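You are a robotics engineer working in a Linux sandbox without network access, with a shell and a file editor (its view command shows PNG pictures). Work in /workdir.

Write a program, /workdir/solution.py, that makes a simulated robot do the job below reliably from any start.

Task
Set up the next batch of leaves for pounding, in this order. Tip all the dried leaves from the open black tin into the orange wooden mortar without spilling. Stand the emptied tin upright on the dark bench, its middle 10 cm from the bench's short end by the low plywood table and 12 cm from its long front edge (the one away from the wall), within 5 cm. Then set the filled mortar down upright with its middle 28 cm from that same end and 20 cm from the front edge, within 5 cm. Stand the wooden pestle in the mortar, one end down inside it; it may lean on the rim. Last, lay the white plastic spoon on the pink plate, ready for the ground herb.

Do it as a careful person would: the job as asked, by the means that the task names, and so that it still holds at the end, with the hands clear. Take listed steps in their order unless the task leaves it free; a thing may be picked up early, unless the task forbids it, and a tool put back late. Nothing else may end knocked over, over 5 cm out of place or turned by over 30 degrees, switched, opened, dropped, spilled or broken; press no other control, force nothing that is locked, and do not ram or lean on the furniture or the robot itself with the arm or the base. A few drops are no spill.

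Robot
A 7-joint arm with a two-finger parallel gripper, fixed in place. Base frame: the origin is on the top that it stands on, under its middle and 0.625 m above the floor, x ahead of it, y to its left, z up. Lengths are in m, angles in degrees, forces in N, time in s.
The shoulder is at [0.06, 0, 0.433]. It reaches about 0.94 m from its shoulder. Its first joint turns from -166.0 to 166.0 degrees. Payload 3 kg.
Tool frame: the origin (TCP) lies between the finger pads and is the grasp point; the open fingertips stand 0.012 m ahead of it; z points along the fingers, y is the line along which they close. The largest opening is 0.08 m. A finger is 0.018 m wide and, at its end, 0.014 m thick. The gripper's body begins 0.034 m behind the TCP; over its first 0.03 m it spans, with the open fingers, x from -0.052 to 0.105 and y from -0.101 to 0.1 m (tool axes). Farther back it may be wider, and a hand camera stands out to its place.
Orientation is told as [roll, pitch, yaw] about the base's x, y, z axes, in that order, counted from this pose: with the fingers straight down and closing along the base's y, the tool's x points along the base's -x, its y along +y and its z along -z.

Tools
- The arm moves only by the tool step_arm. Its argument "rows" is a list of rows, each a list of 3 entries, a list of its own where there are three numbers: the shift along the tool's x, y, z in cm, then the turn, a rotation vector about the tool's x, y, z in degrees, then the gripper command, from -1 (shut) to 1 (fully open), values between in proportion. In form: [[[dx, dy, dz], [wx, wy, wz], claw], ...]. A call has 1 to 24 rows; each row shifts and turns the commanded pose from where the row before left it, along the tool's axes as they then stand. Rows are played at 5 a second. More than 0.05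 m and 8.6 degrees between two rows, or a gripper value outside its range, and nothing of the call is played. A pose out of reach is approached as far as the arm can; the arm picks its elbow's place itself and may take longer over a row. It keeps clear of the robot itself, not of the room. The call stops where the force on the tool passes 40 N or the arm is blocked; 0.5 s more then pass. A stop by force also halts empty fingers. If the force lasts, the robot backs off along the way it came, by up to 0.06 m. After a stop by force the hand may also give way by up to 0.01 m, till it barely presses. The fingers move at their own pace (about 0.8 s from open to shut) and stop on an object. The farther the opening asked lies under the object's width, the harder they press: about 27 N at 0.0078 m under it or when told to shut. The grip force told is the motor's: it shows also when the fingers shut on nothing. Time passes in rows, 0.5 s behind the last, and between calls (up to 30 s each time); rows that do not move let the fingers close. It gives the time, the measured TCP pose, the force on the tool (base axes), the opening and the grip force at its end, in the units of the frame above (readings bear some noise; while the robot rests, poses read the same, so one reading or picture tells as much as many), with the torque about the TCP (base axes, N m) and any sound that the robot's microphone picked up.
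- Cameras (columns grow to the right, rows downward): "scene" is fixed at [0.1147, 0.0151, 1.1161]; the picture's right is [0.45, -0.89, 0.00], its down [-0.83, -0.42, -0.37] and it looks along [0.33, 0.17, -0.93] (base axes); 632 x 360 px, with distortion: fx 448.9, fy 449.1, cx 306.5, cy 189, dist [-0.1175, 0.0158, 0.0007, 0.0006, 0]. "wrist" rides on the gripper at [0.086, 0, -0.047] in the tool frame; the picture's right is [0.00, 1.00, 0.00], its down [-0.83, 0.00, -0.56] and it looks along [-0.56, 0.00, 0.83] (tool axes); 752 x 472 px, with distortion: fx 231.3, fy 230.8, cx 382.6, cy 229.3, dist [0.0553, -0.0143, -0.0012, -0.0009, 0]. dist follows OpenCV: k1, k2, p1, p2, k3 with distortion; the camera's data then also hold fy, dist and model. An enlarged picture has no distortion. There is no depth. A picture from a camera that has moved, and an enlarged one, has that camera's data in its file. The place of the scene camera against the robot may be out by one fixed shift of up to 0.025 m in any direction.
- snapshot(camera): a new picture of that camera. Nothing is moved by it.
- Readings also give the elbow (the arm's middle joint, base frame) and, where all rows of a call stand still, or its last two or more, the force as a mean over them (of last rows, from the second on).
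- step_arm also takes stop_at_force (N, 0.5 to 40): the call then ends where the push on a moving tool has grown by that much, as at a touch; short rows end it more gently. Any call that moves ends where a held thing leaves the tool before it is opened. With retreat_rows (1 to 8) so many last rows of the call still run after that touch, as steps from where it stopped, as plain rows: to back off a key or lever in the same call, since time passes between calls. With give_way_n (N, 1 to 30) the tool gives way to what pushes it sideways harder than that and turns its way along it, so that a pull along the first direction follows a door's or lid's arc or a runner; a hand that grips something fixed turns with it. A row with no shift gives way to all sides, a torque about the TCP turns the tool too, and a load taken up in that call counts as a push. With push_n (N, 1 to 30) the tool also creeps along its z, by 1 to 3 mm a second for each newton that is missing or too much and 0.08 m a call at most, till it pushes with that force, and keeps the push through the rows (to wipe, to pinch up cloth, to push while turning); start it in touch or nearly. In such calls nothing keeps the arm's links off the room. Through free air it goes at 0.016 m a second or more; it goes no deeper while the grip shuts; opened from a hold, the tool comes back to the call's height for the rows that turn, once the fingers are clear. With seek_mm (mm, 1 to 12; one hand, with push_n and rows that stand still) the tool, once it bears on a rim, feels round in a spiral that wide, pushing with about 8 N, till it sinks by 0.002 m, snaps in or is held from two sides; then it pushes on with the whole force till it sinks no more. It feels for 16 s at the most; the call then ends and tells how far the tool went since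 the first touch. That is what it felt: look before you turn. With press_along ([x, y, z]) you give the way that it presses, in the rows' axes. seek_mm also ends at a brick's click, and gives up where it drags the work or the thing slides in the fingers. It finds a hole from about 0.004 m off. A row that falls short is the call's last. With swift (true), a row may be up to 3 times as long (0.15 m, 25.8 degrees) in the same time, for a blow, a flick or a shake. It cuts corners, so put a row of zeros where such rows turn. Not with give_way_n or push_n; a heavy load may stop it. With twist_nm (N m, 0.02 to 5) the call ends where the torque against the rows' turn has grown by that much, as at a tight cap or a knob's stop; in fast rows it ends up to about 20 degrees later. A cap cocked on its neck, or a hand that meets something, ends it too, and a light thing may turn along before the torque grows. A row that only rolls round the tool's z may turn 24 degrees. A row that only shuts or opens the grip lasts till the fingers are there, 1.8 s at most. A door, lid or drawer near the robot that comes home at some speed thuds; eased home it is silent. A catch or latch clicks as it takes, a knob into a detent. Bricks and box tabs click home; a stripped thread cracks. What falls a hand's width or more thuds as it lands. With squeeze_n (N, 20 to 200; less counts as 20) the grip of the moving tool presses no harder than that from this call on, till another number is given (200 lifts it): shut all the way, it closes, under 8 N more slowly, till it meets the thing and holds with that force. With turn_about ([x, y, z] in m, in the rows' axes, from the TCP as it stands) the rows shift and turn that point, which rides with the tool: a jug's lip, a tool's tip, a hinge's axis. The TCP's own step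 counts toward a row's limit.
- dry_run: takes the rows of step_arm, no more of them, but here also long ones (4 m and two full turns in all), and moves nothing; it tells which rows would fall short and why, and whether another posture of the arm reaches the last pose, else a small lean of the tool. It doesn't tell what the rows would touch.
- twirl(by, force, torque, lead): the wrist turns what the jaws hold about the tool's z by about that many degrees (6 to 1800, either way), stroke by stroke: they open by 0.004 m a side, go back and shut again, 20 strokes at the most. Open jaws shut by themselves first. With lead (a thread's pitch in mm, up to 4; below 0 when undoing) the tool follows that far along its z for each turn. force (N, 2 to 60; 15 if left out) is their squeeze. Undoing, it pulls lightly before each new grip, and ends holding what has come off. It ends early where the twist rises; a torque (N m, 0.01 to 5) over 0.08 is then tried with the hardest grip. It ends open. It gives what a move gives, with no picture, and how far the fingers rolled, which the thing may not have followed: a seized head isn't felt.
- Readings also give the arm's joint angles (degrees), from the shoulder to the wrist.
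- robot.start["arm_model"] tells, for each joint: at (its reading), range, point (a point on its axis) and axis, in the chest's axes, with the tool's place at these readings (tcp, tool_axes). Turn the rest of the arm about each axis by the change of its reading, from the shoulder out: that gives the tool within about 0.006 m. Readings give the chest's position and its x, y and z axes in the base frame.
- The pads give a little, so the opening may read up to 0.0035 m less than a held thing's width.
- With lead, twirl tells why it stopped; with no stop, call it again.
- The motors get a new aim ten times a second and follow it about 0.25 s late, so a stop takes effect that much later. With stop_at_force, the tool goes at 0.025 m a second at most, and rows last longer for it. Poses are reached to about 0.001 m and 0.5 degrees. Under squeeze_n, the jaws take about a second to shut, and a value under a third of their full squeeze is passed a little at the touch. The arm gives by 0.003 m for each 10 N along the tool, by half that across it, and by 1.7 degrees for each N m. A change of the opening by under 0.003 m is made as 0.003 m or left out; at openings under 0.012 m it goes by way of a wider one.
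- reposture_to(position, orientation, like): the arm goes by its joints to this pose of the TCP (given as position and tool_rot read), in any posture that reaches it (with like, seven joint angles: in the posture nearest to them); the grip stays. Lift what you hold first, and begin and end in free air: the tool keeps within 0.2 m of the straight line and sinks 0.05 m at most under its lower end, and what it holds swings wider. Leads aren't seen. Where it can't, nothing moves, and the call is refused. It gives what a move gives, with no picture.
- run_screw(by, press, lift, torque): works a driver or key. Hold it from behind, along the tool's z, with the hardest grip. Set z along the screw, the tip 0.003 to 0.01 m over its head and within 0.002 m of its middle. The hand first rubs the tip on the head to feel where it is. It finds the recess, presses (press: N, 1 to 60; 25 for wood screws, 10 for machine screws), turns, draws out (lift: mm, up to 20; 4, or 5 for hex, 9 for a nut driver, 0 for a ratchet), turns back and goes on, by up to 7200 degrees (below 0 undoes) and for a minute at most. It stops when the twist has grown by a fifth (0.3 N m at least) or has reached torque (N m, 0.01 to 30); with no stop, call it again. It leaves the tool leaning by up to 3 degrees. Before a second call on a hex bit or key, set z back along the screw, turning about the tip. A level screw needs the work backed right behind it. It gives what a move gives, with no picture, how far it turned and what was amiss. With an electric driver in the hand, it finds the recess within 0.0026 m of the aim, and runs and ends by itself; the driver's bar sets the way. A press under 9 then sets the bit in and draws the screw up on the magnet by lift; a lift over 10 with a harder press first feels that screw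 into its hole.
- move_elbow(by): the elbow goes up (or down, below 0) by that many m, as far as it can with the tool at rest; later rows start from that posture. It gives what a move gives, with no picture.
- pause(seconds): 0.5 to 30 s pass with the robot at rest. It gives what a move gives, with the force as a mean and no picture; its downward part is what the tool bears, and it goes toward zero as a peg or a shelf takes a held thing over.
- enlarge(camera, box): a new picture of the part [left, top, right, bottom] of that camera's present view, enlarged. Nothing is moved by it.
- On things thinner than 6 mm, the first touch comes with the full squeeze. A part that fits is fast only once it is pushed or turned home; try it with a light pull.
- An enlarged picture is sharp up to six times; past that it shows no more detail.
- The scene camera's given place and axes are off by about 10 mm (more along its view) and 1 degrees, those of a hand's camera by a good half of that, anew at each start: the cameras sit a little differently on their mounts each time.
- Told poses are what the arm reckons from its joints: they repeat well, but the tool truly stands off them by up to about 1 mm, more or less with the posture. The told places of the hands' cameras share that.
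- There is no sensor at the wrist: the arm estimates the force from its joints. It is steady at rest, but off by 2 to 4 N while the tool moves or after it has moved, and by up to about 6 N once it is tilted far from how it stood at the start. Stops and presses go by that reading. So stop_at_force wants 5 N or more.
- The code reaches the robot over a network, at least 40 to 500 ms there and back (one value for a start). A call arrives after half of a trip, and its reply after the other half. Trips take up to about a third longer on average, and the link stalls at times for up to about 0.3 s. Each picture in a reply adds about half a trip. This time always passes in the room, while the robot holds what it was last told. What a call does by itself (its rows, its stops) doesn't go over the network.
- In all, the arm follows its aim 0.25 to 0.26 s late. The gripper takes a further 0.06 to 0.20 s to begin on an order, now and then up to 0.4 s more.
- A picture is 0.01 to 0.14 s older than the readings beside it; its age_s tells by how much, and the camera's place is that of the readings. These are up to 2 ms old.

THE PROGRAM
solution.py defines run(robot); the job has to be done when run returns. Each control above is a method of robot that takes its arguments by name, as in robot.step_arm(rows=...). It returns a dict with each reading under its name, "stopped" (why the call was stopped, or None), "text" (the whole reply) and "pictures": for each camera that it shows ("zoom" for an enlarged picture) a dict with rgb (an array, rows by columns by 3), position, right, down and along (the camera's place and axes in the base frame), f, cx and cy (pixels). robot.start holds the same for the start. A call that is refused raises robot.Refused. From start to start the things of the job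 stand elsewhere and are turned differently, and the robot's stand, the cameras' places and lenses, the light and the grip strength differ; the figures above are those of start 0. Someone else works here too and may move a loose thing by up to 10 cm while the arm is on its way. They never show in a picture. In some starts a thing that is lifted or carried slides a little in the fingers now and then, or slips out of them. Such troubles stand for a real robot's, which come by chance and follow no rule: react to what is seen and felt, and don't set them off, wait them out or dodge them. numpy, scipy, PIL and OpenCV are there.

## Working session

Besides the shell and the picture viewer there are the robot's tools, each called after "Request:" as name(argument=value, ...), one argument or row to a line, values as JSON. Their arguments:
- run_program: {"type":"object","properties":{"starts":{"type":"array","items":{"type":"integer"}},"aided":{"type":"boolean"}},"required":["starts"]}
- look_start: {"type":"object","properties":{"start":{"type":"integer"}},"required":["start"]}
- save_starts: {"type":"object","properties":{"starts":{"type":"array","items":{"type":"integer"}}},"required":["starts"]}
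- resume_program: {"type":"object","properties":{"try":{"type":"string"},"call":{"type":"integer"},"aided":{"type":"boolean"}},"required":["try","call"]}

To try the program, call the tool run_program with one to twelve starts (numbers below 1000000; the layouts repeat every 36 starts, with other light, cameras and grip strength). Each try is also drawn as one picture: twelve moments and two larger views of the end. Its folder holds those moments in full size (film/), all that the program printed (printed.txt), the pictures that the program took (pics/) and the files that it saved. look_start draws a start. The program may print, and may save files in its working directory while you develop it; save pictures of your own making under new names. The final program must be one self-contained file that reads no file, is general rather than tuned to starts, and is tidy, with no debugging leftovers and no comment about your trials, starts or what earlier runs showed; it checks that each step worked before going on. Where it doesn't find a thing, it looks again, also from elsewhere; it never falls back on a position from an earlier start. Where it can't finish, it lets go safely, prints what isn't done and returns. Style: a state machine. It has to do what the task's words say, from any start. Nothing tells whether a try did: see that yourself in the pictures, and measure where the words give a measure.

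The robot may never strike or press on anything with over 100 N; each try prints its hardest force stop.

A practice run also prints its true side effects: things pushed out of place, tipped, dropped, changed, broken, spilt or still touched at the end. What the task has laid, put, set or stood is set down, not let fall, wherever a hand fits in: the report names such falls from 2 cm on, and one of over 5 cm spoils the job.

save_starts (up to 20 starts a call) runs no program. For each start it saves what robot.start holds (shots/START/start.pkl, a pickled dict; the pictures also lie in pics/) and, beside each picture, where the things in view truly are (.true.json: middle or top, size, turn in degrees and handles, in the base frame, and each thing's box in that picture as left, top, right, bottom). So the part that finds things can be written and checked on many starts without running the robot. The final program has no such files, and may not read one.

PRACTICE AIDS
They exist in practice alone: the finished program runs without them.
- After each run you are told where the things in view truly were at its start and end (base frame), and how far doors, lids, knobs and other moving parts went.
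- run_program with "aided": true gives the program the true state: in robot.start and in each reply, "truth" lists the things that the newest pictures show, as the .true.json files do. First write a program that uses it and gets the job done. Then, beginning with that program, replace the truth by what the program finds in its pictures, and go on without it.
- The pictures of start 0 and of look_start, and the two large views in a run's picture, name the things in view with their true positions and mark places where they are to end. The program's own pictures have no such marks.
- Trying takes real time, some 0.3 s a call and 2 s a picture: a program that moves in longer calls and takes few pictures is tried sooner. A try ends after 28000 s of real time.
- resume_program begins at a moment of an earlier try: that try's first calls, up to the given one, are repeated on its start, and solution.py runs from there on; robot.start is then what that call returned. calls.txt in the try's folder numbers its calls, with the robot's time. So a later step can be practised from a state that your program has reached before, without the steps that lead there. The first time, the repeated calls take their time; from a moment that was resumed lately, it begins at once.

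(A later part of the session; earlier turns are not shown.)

View /workdir/runs/009_start0/film.png

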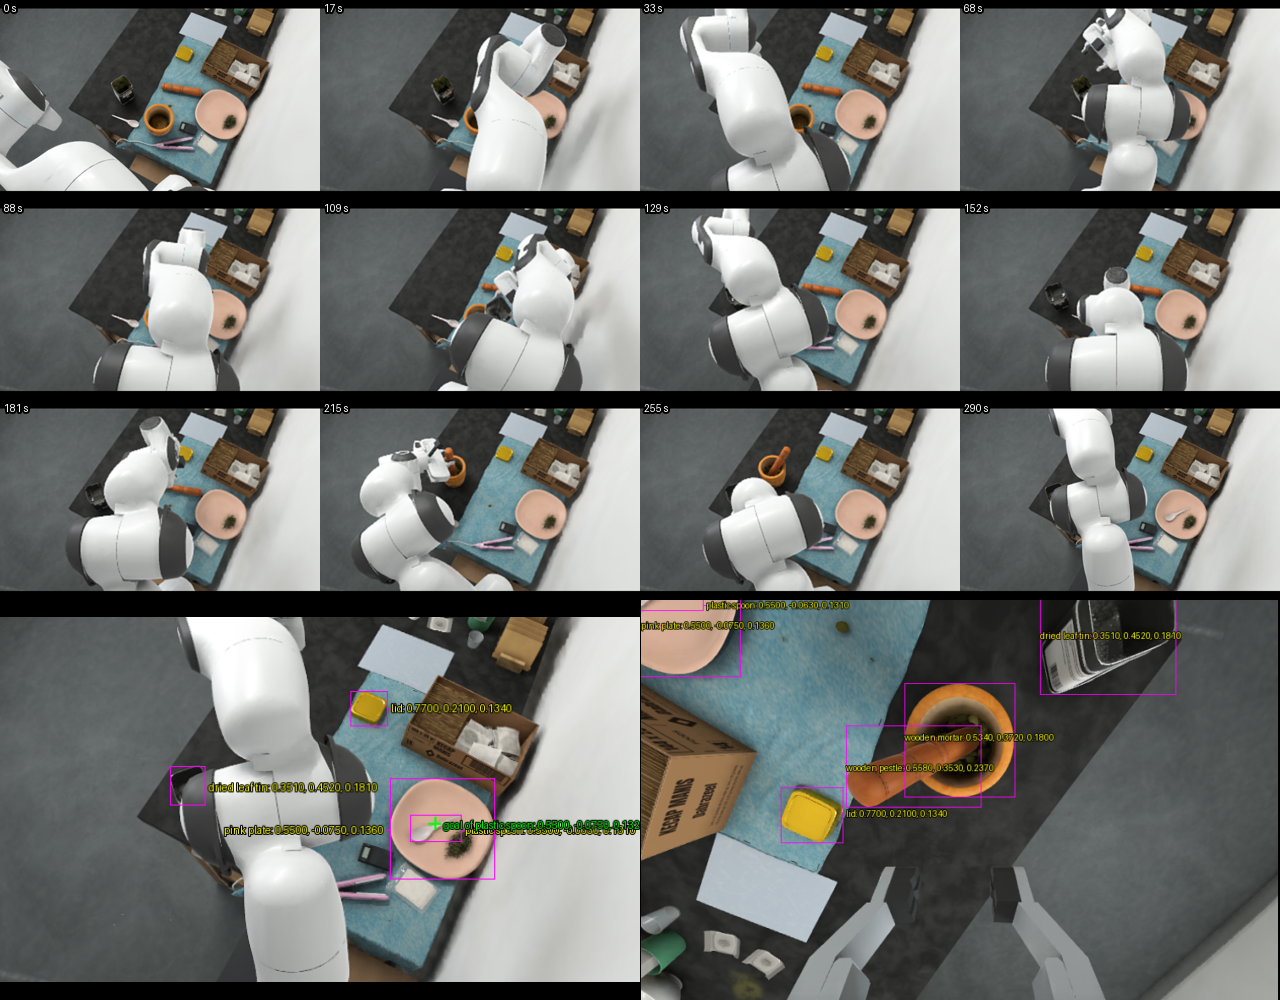

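```bash
cd /workdir; cut -c1-200 runs/009_start0/dev.txt | sed 's/q\[[^]]*\]//' | grep -v ' pic ' | head -330
```

```text
   #1 survey.survey.look_around.reposture repo t2 p[0.4701, 0.2192, 0.5196] F[-0.2, -1.2, 0.3] gap 0.0799/0  
   #2 survey.survey.look_around step2 t4 p[0.4694, 0.2209, 0.5204] F[-0.4, -2.1, 0.1] gap 0.0799/0  
   #4 survey.survey.look_around.reposture repo t7 p[0.5, 0.2798, 0.4396] F[0.7, -2.4, 1.7] gap 0.0799/0  
   #5 survey.survey.look_around step2 t8 p[0.4995, 0.2802, 0.44] F[0.6, -3.0, 1.3] gap 0.0799/0  
   #7 survey.survey.look_around.reposture repo t12 p[0.5599, 0.1397, 0.4197] F[0.4, 0.9, 0.0] gap 0.0799/0  
   #8 survey.survey.look_around step2 t13 p[0.5599, 0.1399, 0.4197] F[0.4, 1.2, 0.0] gap 0.0799/0  
   #10 survey.survey.look_around.reposture repo t16 p[0.4999, 0.1, 0.4196] F[0.0, 1.4, 0.2] gap 0.0799/0  
   #11 survey.survey.look_around step2 t17 p[0.5001, 0.0997, 0.4197] F[0.1, 1.5, -0.3] gap 0.0799/0  
   #13 survey.survey.look_around.reposture repo t23 p[0.4998, 0.3002, 0.4405] F[-0.2, 0.4, 0.0] gap 0.0799/0  
   #14 survey.survey.look_around step2 t24 p[0.4999, 0.2998, 0.4393] F[-0.6, 0.2, 0.4] gap 0.0799/0  
   #16 survey.survey.look_around.reposture repo t26 p[0.5372, 0.2763, 0.4236] F[-1.1, 0.2, 0.2] gap 0.0799/0  
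   #17 survey.survey.look_around.reposture repo t28 p[0.56, 0.22, 0.4201] F[0.7, -1.2, 0.6] gap 0.0799/0  
   #18 survey.survey.look_around step2 t29 p[0.56, 0.2199, 0.4199] F[0.2, -1.0, 0.4] gap 0.0799/0  
   #20 survey.survey.look_around.reposture repo t32 p[0.3597, 0.3999, 0.4405] F[-0.2, -0.6, -0.1] gap 0.0799/0  
   #21 survey.survey.look_around step2 t33 p[0.3602, 0.3998, 0.4395] F[-0.1, -0.5, -0.1] gap 0.0799/0  
   #23 survey.survey.look_around.reposture repo t36 p[0.6199, 0.3398, 0.4402] F[-0.3, 0.8, 1.1] gap 0.0799/0  
   #24 survey.survey.look_around step2 t37 p[0.6201, 0.3395, 0.4401] F[0.0, 1.1, 0.8] gap 0.0799/0  
  > calibrate [ 4.7 -1.2 -0.2] 0.1263
  > search BENCH_CORNER (0.2495 0.5720 0.125 y0) s0.66
  > search TIN_RIM (0.4313 0.3657 0.125 y65) s0.58
  > search MORTAR_RIM (0.3739 0.1511 0.125 y3) s0.56
  > search PESTLE (0.5761 0.1370 0.142 y106) s0.68
  > search SPOON (0.3228 0.3005 0.125 y-85) s0.75
  > search PLATE (0.5493 -0.0733 0.125 y-6) s0.49
   #26 take_tin.locate.reposture repo t57 p[0.4295, 0.1833, 0.391] F[-0.7, -0.5, 1.3] gap 0.0799/0  
   #27 take_tin.locate step2 t58 p[0.4302, 0.1834, 0.3923] F[0.4, -0.9, 0.4] gap 0.0799/0  
  > search MORTAR_RIM (0.3746 0.1539 0.125 y1) s0.79
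  > search SPOON (0.3231 0.3014 0.125 y-84) s0.88
  > choose_spots {'tin': [0.35, 0.452, 0.125], 'mortar': [0.53, 0.372, 0.125]}True
   #29 take_tin.locate.reposture repo t62 p[0.4865, 0.3987, 0.3916] F[-1.1, -0.5, 1.0] gap 0.0799/0  
   #30 take_tin.locate step2 t63 p[0.4882, 0.3976, 0.3915] F[-1.2, 0.2, 1.2] gap 0.0799/0  
  > search TIN_RIM (0.4318 0.3660 0.125 y64) s0.83
  > play n316 ok61 best 0.88
   #32 take_tin.pick_up.reposture repo t68 p[0.4956, 0.3344, 0.3704] F[-0.9, 2.0, 1.0] gap 0.0799/0  
   #33 take_tin.pick_up step2 t70 p[0.4952, 0.3355, 0.3702] F[-0.4, 1.2, 0.6] gap 0.0799/0  
   #34 take_tin.pick_up.set_gap step2 t71 p[0.4952, 0.3355, 0.3703] F[-0.5, 1.3, 0.6] gap 0.0799/0  mean force: [-0.45, 1.19, 0.67]
   #35 take_tin.pick_up step2 t72 p[0.496, 0.3352, 0.3698] F[0.3, 1.5, 0.2] gap 0.0799/0  
  > settle TIN_RIM d1.1 a2 s0.33
   #37 take_tin.pick_up step6 t75 p[0.496, 0.3351, 0.2402] F[0.3, 1.6, 1.8] gap 0.0799/0  
  > support TIN_SIDE s0.68
   #39 take_tin.pick_up step14 t79 p[0.4493, 0.3573, 0.2107] F[1.4, 2.1, 0.7] gap 0.0799/0  
   #40 take_tin.pick_up.set_gap step2 t80 p[0.4495, 0.3574, 0.2106] F[1.6, 2.2, 0.7] gap 0.0734/27  mean force: [1.61, 2.27, 0.7]
   #42 take_tin.pick_up step9 t83 p[0.4488, 0.358, 0.3497] F[0.1, 1.0, -2.6] gap 0.0734/26  
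  > play n11 ok10 best 1.00
   #43 pour.bring_to_mortar step20 t88 p[0.408, 0.0825, 0.3472] F[1.3, -2.1, -1.3] gap 0.0734/27  
  > follow_tin d[-0.3  0.   0.6] a0
  > search MORTAR_RIM (0.3774 0.1523 0.125 y-6) s0.46
   #45 pour.tilt step10 t93 p[0.3991, 0.1166, 0.311] F[1.4, -4.4, -1.8] gap 0.0734/27  
  > follow_tin d[ 0.1  0.  -0.1] a0
   #47 pour.tilt step24 t100 p[0.384, 0.1703, 0.3082] F[2.1, -4.2, -0.4] gap 0.0734/27  
   #48 pour.tilt step3 t102 p[0.3828, 0.1753, 0.3058] F[2.0, -2.8, -0.1] gap 0.0734/27  
   #49 pour paus t104 p[0.3833, 0.1754, 0.3055] F[2.1, -2.5, -0.2] gap 0.0734/27  mean force: [2.15, -2.7, -0.28]
   #50 pour.tilt step23 t109 p[0.4089, 0.0791, 0.3517] F[0.5, 1.4, -2.0] gap 0.0734/27  
  > follow_tin d[-0.8  0.   0.1] a0
  > play n26 ok8 best 0.90
   #52 stand_tin.carry step16 t115 p[0.3649, 0.4401, 0.3498] F[1.2, 3.0, -1.2] gap 0.0734/27  
  > follow_tin d[ 0.7  0.  -0.1] a0
   #54 stand_tin.set_down.touch_down step7 t119 p[0.3647, 0.4388, 0.2406] F[0.4, 2.4, -2.0] gap 0.0734/27  
   #55 stand_tin.set_down.touch_down step13 t122 p[0.3646, 0.4398, 0.2106] F[1.5, 3.5, -0.1] gap 0.0734/27  stopped in row 11: the force on the tool changed by as much 
  > touch_down -0.1 mm
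   #56 stand_tin.set_down.let_go.set_gap step2 t123 p[0.3646, 0.4398, 0.2106] F[1.8, 3.0, 1.2] gap 0.0799/0  mean force: [1.61, 3.11, 0.95]
   #57 stand_tin.set_down.let_go step10 t126 p[0.4046, 0.4057, 0.351] F[1.2, 2.4, -0.9] gap 0.0799/0  
   #58 check_tin.locate.reposture repo t128 p[0.3614, 0.4507, 0.3492] F[0.8, -1.7, 2.2] gap 0.0799/0  
   #59 check_tin.locate.reposture repo t131 p[0.3498, 0.5168, 0.3922] F[-1.3, -1.9, 0.8] gap 0.0799/0  
   #60 check_tin.locate step2 t132 p[0.3495, 0.5168, 0.3918] F[-1.5, -2.2, 0.8] gap 0.0799/0  
  > search TIN_RIM (0.3499 0.4520 0.125 y50) s0.81
  > leafy_points 0
   #62 take_mortar.locate.reposture repo t135 p[0.3743, 0.2177, 0.3914] F[-0.2, -1.6, 0.8] gap 0.0799/0  
   #63 take_mortar.locate step2 t137 p[0.3748, 0.2197, 0.3916] F[0.6, -0.8, 0.0] gap 0.0799/0  
  > search MORTAR_RIM (0.3748 0.1545 0.125 y7) s0.80
  > leafy_points 885
  > search SPOON (0.3235 0.3017 0.125 y-85) s0.87
  > choose_spots {'tin': [0.35, 0.452, 0.125], 'mortar': [0.53, 0.372, 0.125]}True
  > play n4284 ok753 best 1.00
   #65 take_mortar.pick_up.reposture repo t142 p[0.4186, 0.1874, 0.3439] F[0.5, 1.4, 0.3] gap 0.0799/0  
   #66 take_mortar.pick_up step2 t144 p[0.4191, 0.1877, 0.3444] F[0.5, 1.0, 0.1] gap 0.0799/0  
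   #67 take_mortar.pick_up.set_gap step2 t145 p[0.419, 0.1877, 0.3443] F[0.8, 1.1, 0.9] gap 0.0500/0  mean force: [0.81, 1.07, 0.62]
   #68 take_mortar.pick_up step2 t146 p[0.4196, 0.1866, 0.3444] F[0.4, 1.1, 0.6] gap 0.0500/0  
  > settle MORTAR_RIM d0.2 a3 s0.75
   #70 take_mortar.pick_up step4 t148 p[0.4188, 0.1876, 0.2647] F[0.3, 0.4, 1.1] gap 0.0500/0  
  > settle MORTAR_RIM d0.5 a0 s0.75
   #72 take_mortar.pick_up step12 t152 p[0.4179, 0.1873, 0.2135] F[1.1, 0.0, 2.2] gap 0.0500/0  
   #73 take_mortar.pick_up.set_gap step2 t154 p[0.4178, 0.1871, 0.2138] F[0.3, -0.8, 2.7] gap 0.0146/28  mean force: [0.6, -0.46, 2.63]
   !! #74 wooden mortar [0.376, 0.155, 0.181] -> [0.377, 0.156, 0.234] yaw 179.0 tilt 1 rel [0.001 0.05  0.039] was [0.001 0.052 0.033]
   #74 take_mortar.pick_up step5 t156 p[0.4188, 0.1878, 0.2696] F[0.1, -0.1, -2.8] gap 0.0136/27  
  > play n18 ok11 best 1.00
   #75 set_mortar.carry step11 t159 p[0.5841, 0.3726, 0.268] F[-0.5, -0.8, -3.2] gap 0.0136/27  
   #76 set_mortar.set_down.touch_down step3 t160 p[0.585, 0.3725, 0.2445] F[-0.4, 0.5, -1.5] gap 0.0136/27  
   #77 set_mortar.set_down.touch_down step13 t163 p[0.5856, 0.3725, 0.2136] F[0.0, -0.7, -1.0] gap 0.0136/27  stopped in row 12: the force on the tool changed by as much a
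  > touch_down -0.7 mm
   #78 set_mortar.set_down.let_go.set_gap step2 t165 p[0.5846, 0.3719, 0.2134] F[-0.3, 0.1, 1.7] gap 0.0396/0  mean force: [-0.39, -0.23, 1.29]
   #79 set_mortar.set_down.let_go step7 t167 p[0.5846, 0.3719, 0.3237] F[0.5, 0.1, -0.3] gap 0.0396/0  
   #80 check_mortar.locate.reposture repo t169 p[0.5299, 0.4369, 0.3917] F[0.5, -1.3, 0.5] gap 0.0396/0  
   #81 check_mortar.locate step2 t170 p[0.53, 0.4368, 0.3916] F[0.9, -1.4, 1.0] gap 0.0396/0  
  > search MORTAR_RIM (0.5320 0.3725 0.125 y5) s0.77
   #83 take_pestle.locate.reposture repo t173 p[0.5759, 0.201, 0.3914] F[1.3, -1.4, 1.4] gap 0.0396/0  
   #84 take_pestle.locate step2 t174 p[0.5764, 0.2021, 0.3922] F[0.8, -1.5, 2.1] gap 0.0396/0  
  > search PESTLE (0.5758 0.1368 0.142 y106) s0.74
  > play n988 ok96 best 0.85
   #86 take_pestle.pick_up.reposture repo t181 p[0.5639, 0.1782, 0.3016] F[0.3, 0.3, 0.5] gap 0.0396/0  
   #87 take_pestle.pick_up step2 t182 p[0.5639, 0.1783, 0.3016] F[0.2, 0.4, 0.4] gap 0.0396/0  
   #88 take_pestle.pick_up.set_gap step2 t183 p[0.5634, 0.1779, 0.302] F[0.7, -1.1, 0.4] gap 0.0596/0  mean force: [0.59, -0.6, 0.42]
   #89 take_pestle.pick_up step2 t184 p[0.5634, 0.1779, 0.302] F[0.7, -0.9, 0.4] gap 0.0596/0  
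  > settle PESTLE d0.5 a0 s0.73
   #91 take_pestle.pick_up step5 t187 p[0.5639, 0.1779, 0.2013] F[-0.6, -0.8, 1.6] gap 0.0596/0  
  > settle PESTLE d2.7 a0 s0.69
   #93 take_pestle.pick_up step13 t191 p[0.5633, 0.1776, 0.1417] F[0.0, -0.6, 1.1] gap 0.0596/0  
   #94 take_pestle.pick_up.set_gap step2 t192 p[0.5633, 0.1778, 0.1419] F[-0.1, -0.5, 1.2] gap 0.0321/27  mean force: [-0.14, -0.58, 1.39]
   #95 take_pestle.pick_up step11 t195 p[0.5641, 0.1782, 0.3118] F[0.2, -1.6, 0.2] gap 0.0321/27  
  > play n26 ok10 best 0.78
   #96 stand_pestle.bring_to_mortar step24 t201 p[0.5195, 0.3222, 0.3658] F[0.1, -0.7, -0.4] gap 0.0321/27  
   #97 stand_pestle.bring_to_mortar step14 t205 p[0.4934, 0.4053, 0.3981] F[1.4, -0.8, -0.8] gap 0.0321/27  
  > support PESTLE_TOP s0.64
  > follow_pestle d[-4.  0.  0.] a0
  > search MORTAR_RIM (0.5322 0.3721 0.125 y-2) s0.74
   #99 stand_pestle step7 t208 p[0.5319, 0.3724, 0.405] F[0.8, 0.3, 0.1] gap 0.0321/27  
  > support PESTLE_TOP s0.59
  > follow_pestle d[-6.  0.  0.] a0
   #101 stand_pestle.touch_down step2 t209 p[0.5322, 0.3721, 0.3999] F[2.2, 0.4, 0.6] gap 0.0321/27  
   #102 stand_pestle.touch_down step24 t215 p[0.5312, 0.3735, 0.3077] F[1.8, 0.3, 0.3] gap 0.0321/27  
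   #103 stand_pestle.touch_down step10 t217 p[0.5317, 0.3741, 0.2934] F[1.0, 0.0, 4.3] gap 0.0321/26  stopped in row 6: the force on the tool changed by as much as was
   #104 stand_pestle.touch_down step7 t218 p[0.5316, 0.3742, 0.2922] F[-0.2, 0.3, 4.2] gap 0.0321/27  stopped in row 4: the force on the tool changed by as much as was
  > touch_down 6.9 mm
   #105 stand_pestle step10 t221 p[0.5616, 0.3478, 0.2867] F[0.4, -0.4, 0.9] gap 0.0321/27  
   !! #106 wooden pestle [0.552, 0.355, 0.246] -> [0.56, 0.351, 0.242] yaw 144.0 tilt 64 rel [-0.038 -0.001  0.024] was [-0.04   0.001  0.015]
   #106 stand_pestle.let_go.set_gap step2 t223 p[0.5617, 0.3475, 0.2868] F[0.9, -0.1, 0.4] gap 0.0799/0  mean force: [0.9, -0.06, 0.46]
   #107 stand_pestle.let_go step10 t226 p[0.5186, 0.3827, 0.4381] F[0.0, -0.3, 0.8] gap 0.0799/0  
   #108 check_pestle.locate.reposture repo t228 p[0.4756, 0.4048, 0.3918] F[1.5, 0.6, 1.4] gap 0.0799/0  
   #109 check_pestle.locate step2 t229 p[0.4756, 0.4049, 0.3918] F[1.4, 0.7, 1.3] gap 0.0799/0  
  > search MORTAR_RIM (0.5318 0.3719 0.125 y3) s0.64
  > support PESTLE s0.44
   #111 take_spoon.find_plate.locate.reposture repo t233 p[0.4927, -0.0413, 0.3916] F[0.3, -0.3, 1.4] gap 0.0799/0  
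   #112 take_spoon.find_plate.locate step2 t234 p[0.4939, -0.0406, 0.3917] F[0.3, -0.2, 0.9] gap 0.0799/0  
  > search PLATE (0.5483 -0.0753 0.125 y-6) s0.60
  > leafy_points 511
   #114 take_spoon.locate.reposture repo t237 p[0.4504, 0.19, 0.3862] F[0.6, 0.4, 1.7] gap 0.0799/0  
   #115 take_spoon.locate.reposture repo t240 p[0.2907, 0.358, 0.3921] F[1.0, -1.2, 1.3] gap 0.0799/0  
   #116 take_spoon.locate step2 t241 p[0.2911, 0.3577, 0.3909] F[0.6, -0.6, 0.9] gap 0.0799/0  
  > search SPOON (0.3244 0.3008 0.125 y-84) s0.88
  > play n2690 ok249 best 1.00
   #118 take_spoon.pick_up.reposture repo t245 p[0.3245, 0.301, 0.2869] F[0.3, 0.6, 1.4] gap 0.0799/0  
   #119 take_spoon.pick_up step2 t246 p[0.3242, 0.301, 0.2879] F[0.6, 0.5, 1.0] gap 0.0799/0  
   #120 take_spoon.pick_up.set_gap step2 t248 p[0.3243, 0.3008, 0.2877] F[0.7, 0.5, 0.8] gap 0.0449/0  mean force: [0.64, 0.42, 0.97]
   #121 take_spoon.pick_up step2 t249 p[0.3239, 0.3008, 0.2866] F[-0.1, 1.2, 0.9] gap 0.0449/0  
  > settle SPOON d1.1 a0 s0.90
  > settle SPOON_ON_PINK d30.3 a6 s0.20
   #123 take_spoon.pick_up step5 t251 p[0.3246, 0.2999, 0.1876] F[0.4, 0.6, 0.8] gap 0.0449/0  
  > settle SPOON d1.0 a0 s0.90
  > settle SPOON_ON_PINK d24.9 a15 s0.11
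   #125 take_spoon.pick_up.touch_down step3 t253 p[0.3248, 0.3012, 0.1498] F[0.6, 0.3, 0.9] gap 0.0449/0  
   #126 take_spoon.pick_up.touch_down step8 t255 p[0.3249, 0.3016, 0.1363] F[0.0, -0.8, 1.4] gap 0.0449/0  stops so far: 1, the hardest at 40 N | stopped in row 6: the for
  > touch_down -1.0 mm
   #127 take_spoon.pick_up step2 t256 p[0.3252, 0.3018, 0.1375] F[-0.8, 0.0, 0.9] gap 0.0449/0  stops so far: 1, the hardest at 40 N
   #128 take_spoon.pick_up.set_gap step2 t258 p[0.3252, 0.3019, 0.1374] F[-0.8, 0.1, 0.8] gap 0.0087/27  mean force: [-0.83, 0.09, 0.88] | stops so far: 1, the hardest at 
   #129 take_spoon.pick_up step15 t262 p[0.3237, 0.2996, 0.3767] F[0.2, 0.9, 1.3] gap 0.0087/27  stops so far: 1, the hardest at 40 N
  > play n27 ok12 best 1.00
   #130 lay_spoon.carry step21 t267 p[0.5493, -0.0625, 0.3831] F[-0.1, 0.9, 1.7] gap 0.0087/27  stops so far: 1, the hardest at 40 N
  > settle PLATE d0.5 a0 s0.52
   #132 lay_spoon.set_down.touch_down step12 t270 p[0.5493, -0.0623, 0.1716] F[-0.2, -0.3, 1.1] gap 0.0087/27  stops so far: 1, the hardest at 40 N
   #133 lay_spoon.set_down.touch_down step13 t274 p[0.5498, -0.0621, 0.1414] F[-0.8, 1.1, 1.6] gap 0.0087/26  stops so far: 1, the hardest at 40 N | stopped in row 11: the
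  > touch_down -0.9 mm
   #134 lay_spoon.set_down.let_go.set_gap step2 t275 p[0.5498, -0.0621, 0.1414] F[-1.0, 0.9, 1.0] gap 0.0347/0  mean force: [-1.0, 1.03, 1.11] | stops so far: 1, the harde
   #135 lay_spoon.set_down.let_go step7 t277 p[0.5493, -0.0624, 0.2518] F[-1.0, -0.2, -0.1] gap 0.0347/0  stops so far: 1, the hardest at 40 N
   #136 check_spoon.locate.reposture repo t280 p[0.6048, -0.0425, 0.3919] F[0.0, -0.5, 0.9] gap 0.0347/0  stops so far: 1, the hardest at 40 N
   #137 check_spoon.locate step2 t281 p[0.6038, -0.043, 0.3917] F[0.8, -1.0, 1.5] gap 0.0347/0  stops so far: 1, the hardest at 40 N
  > search PLATE (0.5490 -0.0752 0.125 y-6) s0.63
  > search SPOON_ON_PINK (0.5475 -0.0626 0.130 y143) s0.77
   #139 review.check_tin.locate.reposture repo t285 p[0.4053, 0.4843, 0.3917] F[1.1, -1.2, 0.7] gap 0.0347/0  stops so far: 1, the hardest at 40 N
   #140 review.check_tin.locate step2 t286 p[0.4063, 0.4842, 0.3912] F[0.5, -0.7, 0.8] gap 0.0347/0  stops so far: 1, the hardest at 40 N
  > search TIN_RIM (0.3496 0.4518 0.125 y50) s0.79
  > leafy_points 0
   #142 review.check_pestle.locate.reposture repo t288 p[0.5882, 0.4036, 0.3917] F[0.0, -0.7, 1.0] gap 0.0347/0  stops so far: 1, the hardest at 40 N
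   #143 review.check_pestle.locate step2 t290 p[0.5873, 0.4052, 0.3912] F[-0.3, -0.6, 0.7] gap 0.0347/0  stops so far: 1, the hardest at 40 N
  > search MORTAR_RIM (0.5318 0.3719 0.125 y4) s0.67
  > support PESTLE s0.51
The job is done.
```

```bash
cd /workdir; grep -n '#126\|#133\|#103\|#55 ' runs/009_start0/dev.txt | cut -c1-400; grep -n '126' runs/009_start0/calls.txt | cut -c1-400; grep -h "stops so far" runs/008_*/printed.txt | cut -c1-300 | awk 'NR%40==1' | head
```

```text
76:   #55 stand_tin.set_down.touch_down step13 t122 p[0.3646, 0.4398, 0.2106] F[1.5, 3.5, -0.1] gap 0.0734/27 q[23, 31, 18, 121, 58, 63, -144] stopped in row 11: the force on the tool changed by as much as was asked; the commanded pose now lies on the row's line, as far along as the tool got
148:   #103 stand_pestle.touch_down step10 t217 p[0.5317, 0.3741, 0.2934] F[1.0, 0.0, 4.3] gap 0.0321/26 q[78, 32, -25, 112, -64, 69, -44] stopped in row 6: the force on the tool changed by as much as was asked; the commanded pose now lies on the row's line, as far along as the tool got
183:   #126 take_spoon.pick_up.touch_down step8 t255 p[0.3249, 0.3016, 0.1363] F[0.0, -0.8, 1.4] gap 0.0449/0 q[47, 17, 1, 154, -3, 9, -45] stops so far: 1, the hardest at 40 N | stopped in row 6: the force on the tool passed its limit at 40 N (the readings are from after the stop); the co
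193:   #133 lay_spoon.set_down.touch_down step13 t274 p[0.5498, -0.0621, 0.1414] F[-0.8, 1.1, 1.6] gap 0.0087/26 q[2, 25, -8, 137, 10, 19, 22] stops so far: 1, the hardest at 40 N | stopped in row 11: the force on the tool changed by as much as was asked; the commanded pose now lies on the ro
57:57 126.0 s step_arm
126:126 255.0 s step_arm
```

Request:
run_program(
  starts=[7,34,5,29,19,16],
  aided=true,
)

```text
start 7: the program ran to its end; ended at 264 s after 147 calls; force stops 0; side effects: none; picture: runs/010_start7/film.png
truly, at the start (base frame, m): dried leaf tin middle [0.64, 0.436, 0.181], turned -116.0 degrees; wooden mortar middle [0.376, 0.154, 0.181], turned 180.0 degrees; bench front strip top [0.88, 0.445, 0.124], turned 180.0 degrees; wooden pestle middle [0.577, 0.137, 0.141], turned -74.0 degrees; mortar top [0.376, 0.154, 0.151], turned 180.0 degrees; plastic spoon middle [0.437, 0.343, 0.126], turned -92.0 degrees; pink plate middle [0.55, -0.075, 0.136], turned 173.0 degrees
truly, at the end (base frame, m): dried leaf tin middle [0.352, 0.451, 0.181], turned -20.0 degrees; wooden mortar middle [0.543, 0.375, 0.18], turned 120.0 degrees; bench front strip top [0.88, 0.445, 0.124], turned 180.0 degrees; wooden pestle middle [0.567, 0.355, 0.238], turned 154.0 degrees; plastic spoon middle [0.547, -0.078, 0.131], turned -4.0 degrees; pink plate middle [0.55, -0.075, 0.136], turned 173.0 degrees
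truly, parts that move: scale tare key slides from 0 (shut) to 1 (open) mm: -0 at the start, -0 to -0 on the way, -0 at the end; sealer jaw turns from 15 (shut) to 0 (open) degrees: 14.7 at the start, 14.7 to 14.7 on the way, 14.7 at the end; scale power key slides from 0 (shut) to 1 (open) mm: -0 at the start, -0 to -0 on the way, -0 at the end; sealer power key slides from 0 (shut) to 2 (open) mm: -0 at the start, -0 to -0 on the way, -0 at the end
check_spoon: there is no free way for the arm
take_spoon: there is no free way for the arm
take_spoon: there is no free way for the arm
take_spoon: there is no free way for the arm
take_spoon: there is no free way for the arm
take_spoon: there is no free way for the arm
take_spoon: there is no free way for the arm
take_spoon: there is no free way for the arm
take_spoon: there is no free way for the arm
Not done: lay the spoon on the plate

start 34: the program ran to its end; ended at 304 s after 148 calls; force stops 0; side effects: none; picture: runs/010_start34/film.png
truly, at the start (base frame, m): dried leaf tin middle [0.644, 0.328, 0.181], turned 176.0 degrees; wooden mortar middle [0.376, 0.154, 0.181], turned 180.0 degrees; bench front strip top [0.88, 0.445, 0.124], turned 180.0 degrees; wooden pestle middle [0.577, 0.137, 0.141], turned -74.0 degrees; mortar top [0.376, 0.154, 0.151], turned 180.0 degrees; plastic spoon middle [0.43, 0.358, 0.126], turned -101.0 degrees; pink plate middle [0.55, -0.075, 0.136], turned 173.0 degrees; scale power key middle [0.435, 0.058, 0.137], slid to -0.0 (shut 0.0, open 0.001); pocket scale middle [0.42, 0.032, 0.132], turned -173.0 degrees; scale tare key middle [0.399, 0.053, 0.137], slid to -0.0 (shut 0.0, open 0.001); stacked drawstring tea bag middle [0.732, -0.09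, 0.204], turned 178.0 degrees; sealed sachet middle [0.715, 0.035, 0.171], turned 176.0 degrees; sealed sachet middle [0.719, 0.035, 0.172], turned 176.0 degrees; stacked drawstring tea bag middle [0.733, -0.058, 0.18], turned 177.0 degrees; sealed sachet middle [0.723, 0.034, 0.171], turned 176.0 degrees; stacked drawstring tea bag middle [0.728, -0.135, 0.202], turned 177.0 degrees
truly, at the end (base frame, m): dried leaf tin middle [0.352, 0.453, 0.181], turned -110.0 degrees; wooden mortar middle [0.544, 0.374, 0.18], turned 150.0 degrees; bench front strip top [0.88, 0.445, 0.124], turned 180.0 degrees; wooden pestle middle [0.559, 0.346, 0.239], turned 121.0 degrees; plastic spoon middle [0.566, -0.076, 0.131], turned 174.0 degrees; pink plate middle [0.55, -0.075, 0.136], turned 173.0 degrees; lid middle [0.77, 0.21, 0.134], turned 180.0 degrees
truly, parts that move: scale power key slides from 0 (shut) to 1 (open) mm: -0 at the start, -0 to -0 on the way, -0 at the end; scale tare key slides from 0 (shut) to 1 (open) mm: -0 at the start, -0 to -0 on the way, -0 at the end; sealer jaw turns from 15 (shut) to 0 (open) degrees: 14.7 at the start, 14.7 to 14.7 on the way, 14.7 at the end; sealer power key slides from 0 (shut) to 2 (open) mm: -0 at the start, -0 to -0 on the way, -0 at the end
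The job is done.

start 5: the program ran to its end; ended at 272 s after 147 calls; force stops 0; side effects: none; picture: runs/010_start5/film.png
truly, at the start (base frame, m): dried leaf tin middle [0.539, 0.431, 0.181], turned -79.0 degrees; wooden mortar middle [0.376, 0.154, 0.181], turned 180.0 degrees; bench front strip top [0.88, 0.445, 0.124], turned 180.0 degrees; wooden pestle middle [0.577, 0.137, 0.141], turned -74.0 degrees; plastic spoon middle [0.421, 0.475, 0.126], turned 89.0 degrees; pink plate middle [0.55, -0.075, 0.136], turned 173.0 degrees
truly, at the end (base frame, m): dried leaf tin middle [0.347, 0.443, 0.181], turned -41.0 degrees; wooden mortar middle [0.533, 0.373, 0.18], turned 147.0 degrees; bench front strip top [0.88, 0.445, 0.124], turned 180.0 degrees; wooden pestle middle [0.54, 0.344, 0.236], turned 109.0 degrees; plastic spoon middle [0.538, -0.061, 0.131], turned 23.0 degrees; pink plate middle [0.55, -0.075, 0.136], turned 173.0 degrees; lid middle [0.77, 0.21, 0.134], turned 180.0 degrees
truly, parts that move: sealer jaw turns from 15 (shut) to 0 (open) degrees: 14.7 at the start, 14.7 to 14.7 on the way, 14.7 at the end; scale power key slides from 0 (shut) to 1 (open) mm: -0 at the start, -0 to -0 on the way, -0 at the end; scale tare key slides from 0 (shut) to 1 (open) mm: -0 at the start, -0 to -0 on the way, -0 at the end; sealer power key slides from 0 (shut) to 2 (open) mm: -0 at the start, -0 to -0 on the way, -0 at the end
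The job is done.

start 29: the program ran to its end; ended at 273 s after 154 calls; force stops 0; side effects: none; picture: runs/010_start29/film.png
truly, at the start (base frame, m): dried leaf tin middle [0.328, 0.348, 0.181], turned 0.0 degrees; wooden mortar middle [0.376, 0.154, 0.181], turned 180.0 degrees; bench front strip top [0.88, 0.445, 0.124], turned 180.0 degrees; wooden pestle middle [0.577, 0.137, 0.141], turned -74.0 degrees; mortar top [0.376, 0.154, 0.151], turned 180.0 degrees; plastic spoon middle [0.391, 0.28, 0.126], turned 180.0 degrees; pink plate middle [0.55, -0.075, 0.136], turned 173.0 degrees; scale power key middle [0.435, 0.058, 0.137], slid to -0.0 (shut 0.0, open 0.001); scale tare key middle [0.399, 0.053, 0.137], slid to -0.0 (shut 0.0, open 0.001); pocket scale middle [0.42, 0.032, 0.132], turned -173.0 degrees; sealer jaw middle [0.351, 0.043, 0.135], turned to 14.7 degrees (shut 15.0, open 0.0); filter bag pack middle [0.396, -0.072, 0.129], turned 168.0 degrees; heat sealer middle [0.319, 0.052, 0.135], turned -66.0 degrees; sealer power key middle [0.298, 0.082, 0.145], slid to -0.0 (shut 0.0, open 0.002); stacked drawstring tea bag middle [0.732, -0.09, 0.204], turned 178.0 degrees; stacked drawstring tea bag middle [0.728, -0.135, 0.202], turned 177.0 degrees
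truly, at the end (base frame, m): dried leaf tin middle [0.353, 0.456, 0.181], turned -20.0 degrees; wooden mortar middle [0.536, 0.373, 0.18], turned 120.0 degrees; bench front strip top [0.88, 0.445, 0.124], turned 180.0 degrees; wooden pestle middle [0.561, 0.352, 0.239], turned 142.0 degrees; mortar top [0.536, 0.373, 0.15], turned 120.0 degrees; plastic spoon middle [0.553, -0.063, 0.131], turned -36.0 degrees; pink plate middle [0.551, -0.075, 0.136], turned 173.0 degrees; lid middle [0.77, 0.21, 0.134], turned 180.0 degrees
truly, parts that move: scale power key slides from 0 (shut) to 1 (open) mm: -0 at the start, -0 to -0 on the way, -0 at the end; scale tare key slides from 0 (shut) to 1 (open) mm: -0 at the start, -0 to -0 on the way, -0 at the end; sealer jaw turns from 15 (shut) to 0 (open) degrees: 14.7 at the start, 14.7 to 14.7 on the way, 14.7 at the end; sealer power key slides from 0 (shut) to 2 (open) mm: -0 at the start, -0 to -0 on the way, -0 at the end
take_tin: the tin is not where it was
The job is done.

start 19: the program ran to its end; ended at 278 s after 165 calls; force stops 0; side effects: none; picture: runs/010_start19/film.png
truly, at the start (base frame, m): dried leaf tin middle [0.645, 0.472, 0.181], turned -6.0 degrees; wooden mortar middle [0.455, 0.17, 0.181], turned 88.0 degrees; bench front strip top [0.88, 0.445, 0.124], turned 180.0 degrees; wooden pestle middle [0.577, 0.137, 0.141], turned -74.0 degrees; mortar top [0.455, 0.17, 0.151], turned 88.0 degrees; plastic spoon middle [0.393, 0.302, 0.126], turned -38.0 degrees; pink plate middle [0.55, -0.075, 0.136], turned 173.0 degrees
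truly, at the end (base frame, m): dried leaf tin middle [0.351, 0.453, 0.181], turned 50.0 degrees; wooden mortar middle [0.533, 0.374, 0.18], turned 61.0 degrees; bench front strip top [0.88, 0.445, 0.124], turned 180.0 degrees; wooden pestle middle [0.558, 0.354, 0.239], turned 147.0 degrees; plastic spoon middle [0.55, -0.062, 0.131], turned -34.0 degrees; pink plate middle [0.551, -0.075, 0.136], turned 173.0 degrees; scale power key middle [0.435, 0.058, 0.137], slid to -0.0 (shut 0.0, open 0.001); lid middle [0.77, 0.21, 0.134], turned 180.0 degrees; scale tare key middle [0.399, 0.053, 0.137], slid to -0.0 (shut 0.0, open 0.001); sealer power key middle [0.298, 0.082, 0.145], slid to -0.0 (shut 0.0, open 0.002)
truly, parts that move: sealer jaw turns from 15 (shut) to 0 (open) degrees: 14.7 at the start, 14.7 to 14.7 on the way, 14.7 at the end; scale power key slides from 0 (shut) to 1 (open) mm: -0 at the start, -0 to -0 on the way, -0 at the end; scale tare key slides from 0 (shut) to 1 (open) mm: -0 at the start, -0 to -0 on the way, -0 at the end; sealer power key slides from 0 (shut) to 2 (open) mm: -0 at the start, -0 to -0 on the way, -0 at the end
take_pestle: the arm was stopped: stopped in row 5: the held thing left the tool; the commanded pose is now the measured one
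The job is done.

start 16: the program ran to its end; ended at 276 s after 158 calls; force stops 0; side effects: none; picture: runs/010_start16/film.png
truly, at the start (base frame, m): dried leaf tin middle [0.441, 0.447, 0.181], turned 157.0 degrees; wooden mortar middle [0.376, 0.154, 0.181], turned 180.0 degrees; bench front strip top [0.88, 0.445, 0.124], turned 180.0 degrees; wooden pestle middle [0.577, 0.137, 0.141], turned -74.0 degrees; plastic spoon middle [0.357, 0.288, 0.126], turned -143.0 degrees; pink plate middle [0.55, -0.075, 0.136], turned 173.0 degrees
truly, at the end (base frame, m): dried leaf tin middle [0.353, 0.451, 0.181], turned 160.0 degrees; wooden mortar middle [0.534, 0.372, 0.18], turned 149.0 degrees; wooden pestle middle [0.555, 0.347, 0.24], turned 144.0 degrees; plastic spoon middle [0.55, -0.063, 0.131], turned 145.0 degrees; pink plate middle [0.55, -0.075, 0.136], turned 173.0 degrees; scale power key middle [0.435, 0.058, 0.137], slid to -0.0 (shut 0.0, open 0.001); lid middle [0.77, 0.21, 0.134], turned 180.0 degrees; scale tare key middle [0.399, 0.053, 0.137], slid to -0.0 (shut 0.0, open 0.001); sealer power key middle [0.298, 0.082, 0.145], slid to -0.0 (shut 0.0, open 0.002)
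truly, parts that move: sealer jaw turns from 15 (shut) to 0 (open) degrees: 14.7 at the start, 14.7 to 14.7 on the way, 14.7 at the end; scale power key slides from 0 (shut) to 1 (open) mm: -0 at the start, -0 to -0 on the way, -0 at the end; scale tare key slides from 0 (shut) to 1 (open) mm: -0 at the start, -0 to -0 on the way, -0 at the end; sealer power key slides from 0 (shut) to 2 (open) mm: -0 at the start, -0 to -0 on the way, -0 at the end
take_tin: the tin is not where it was
The job is done.
```

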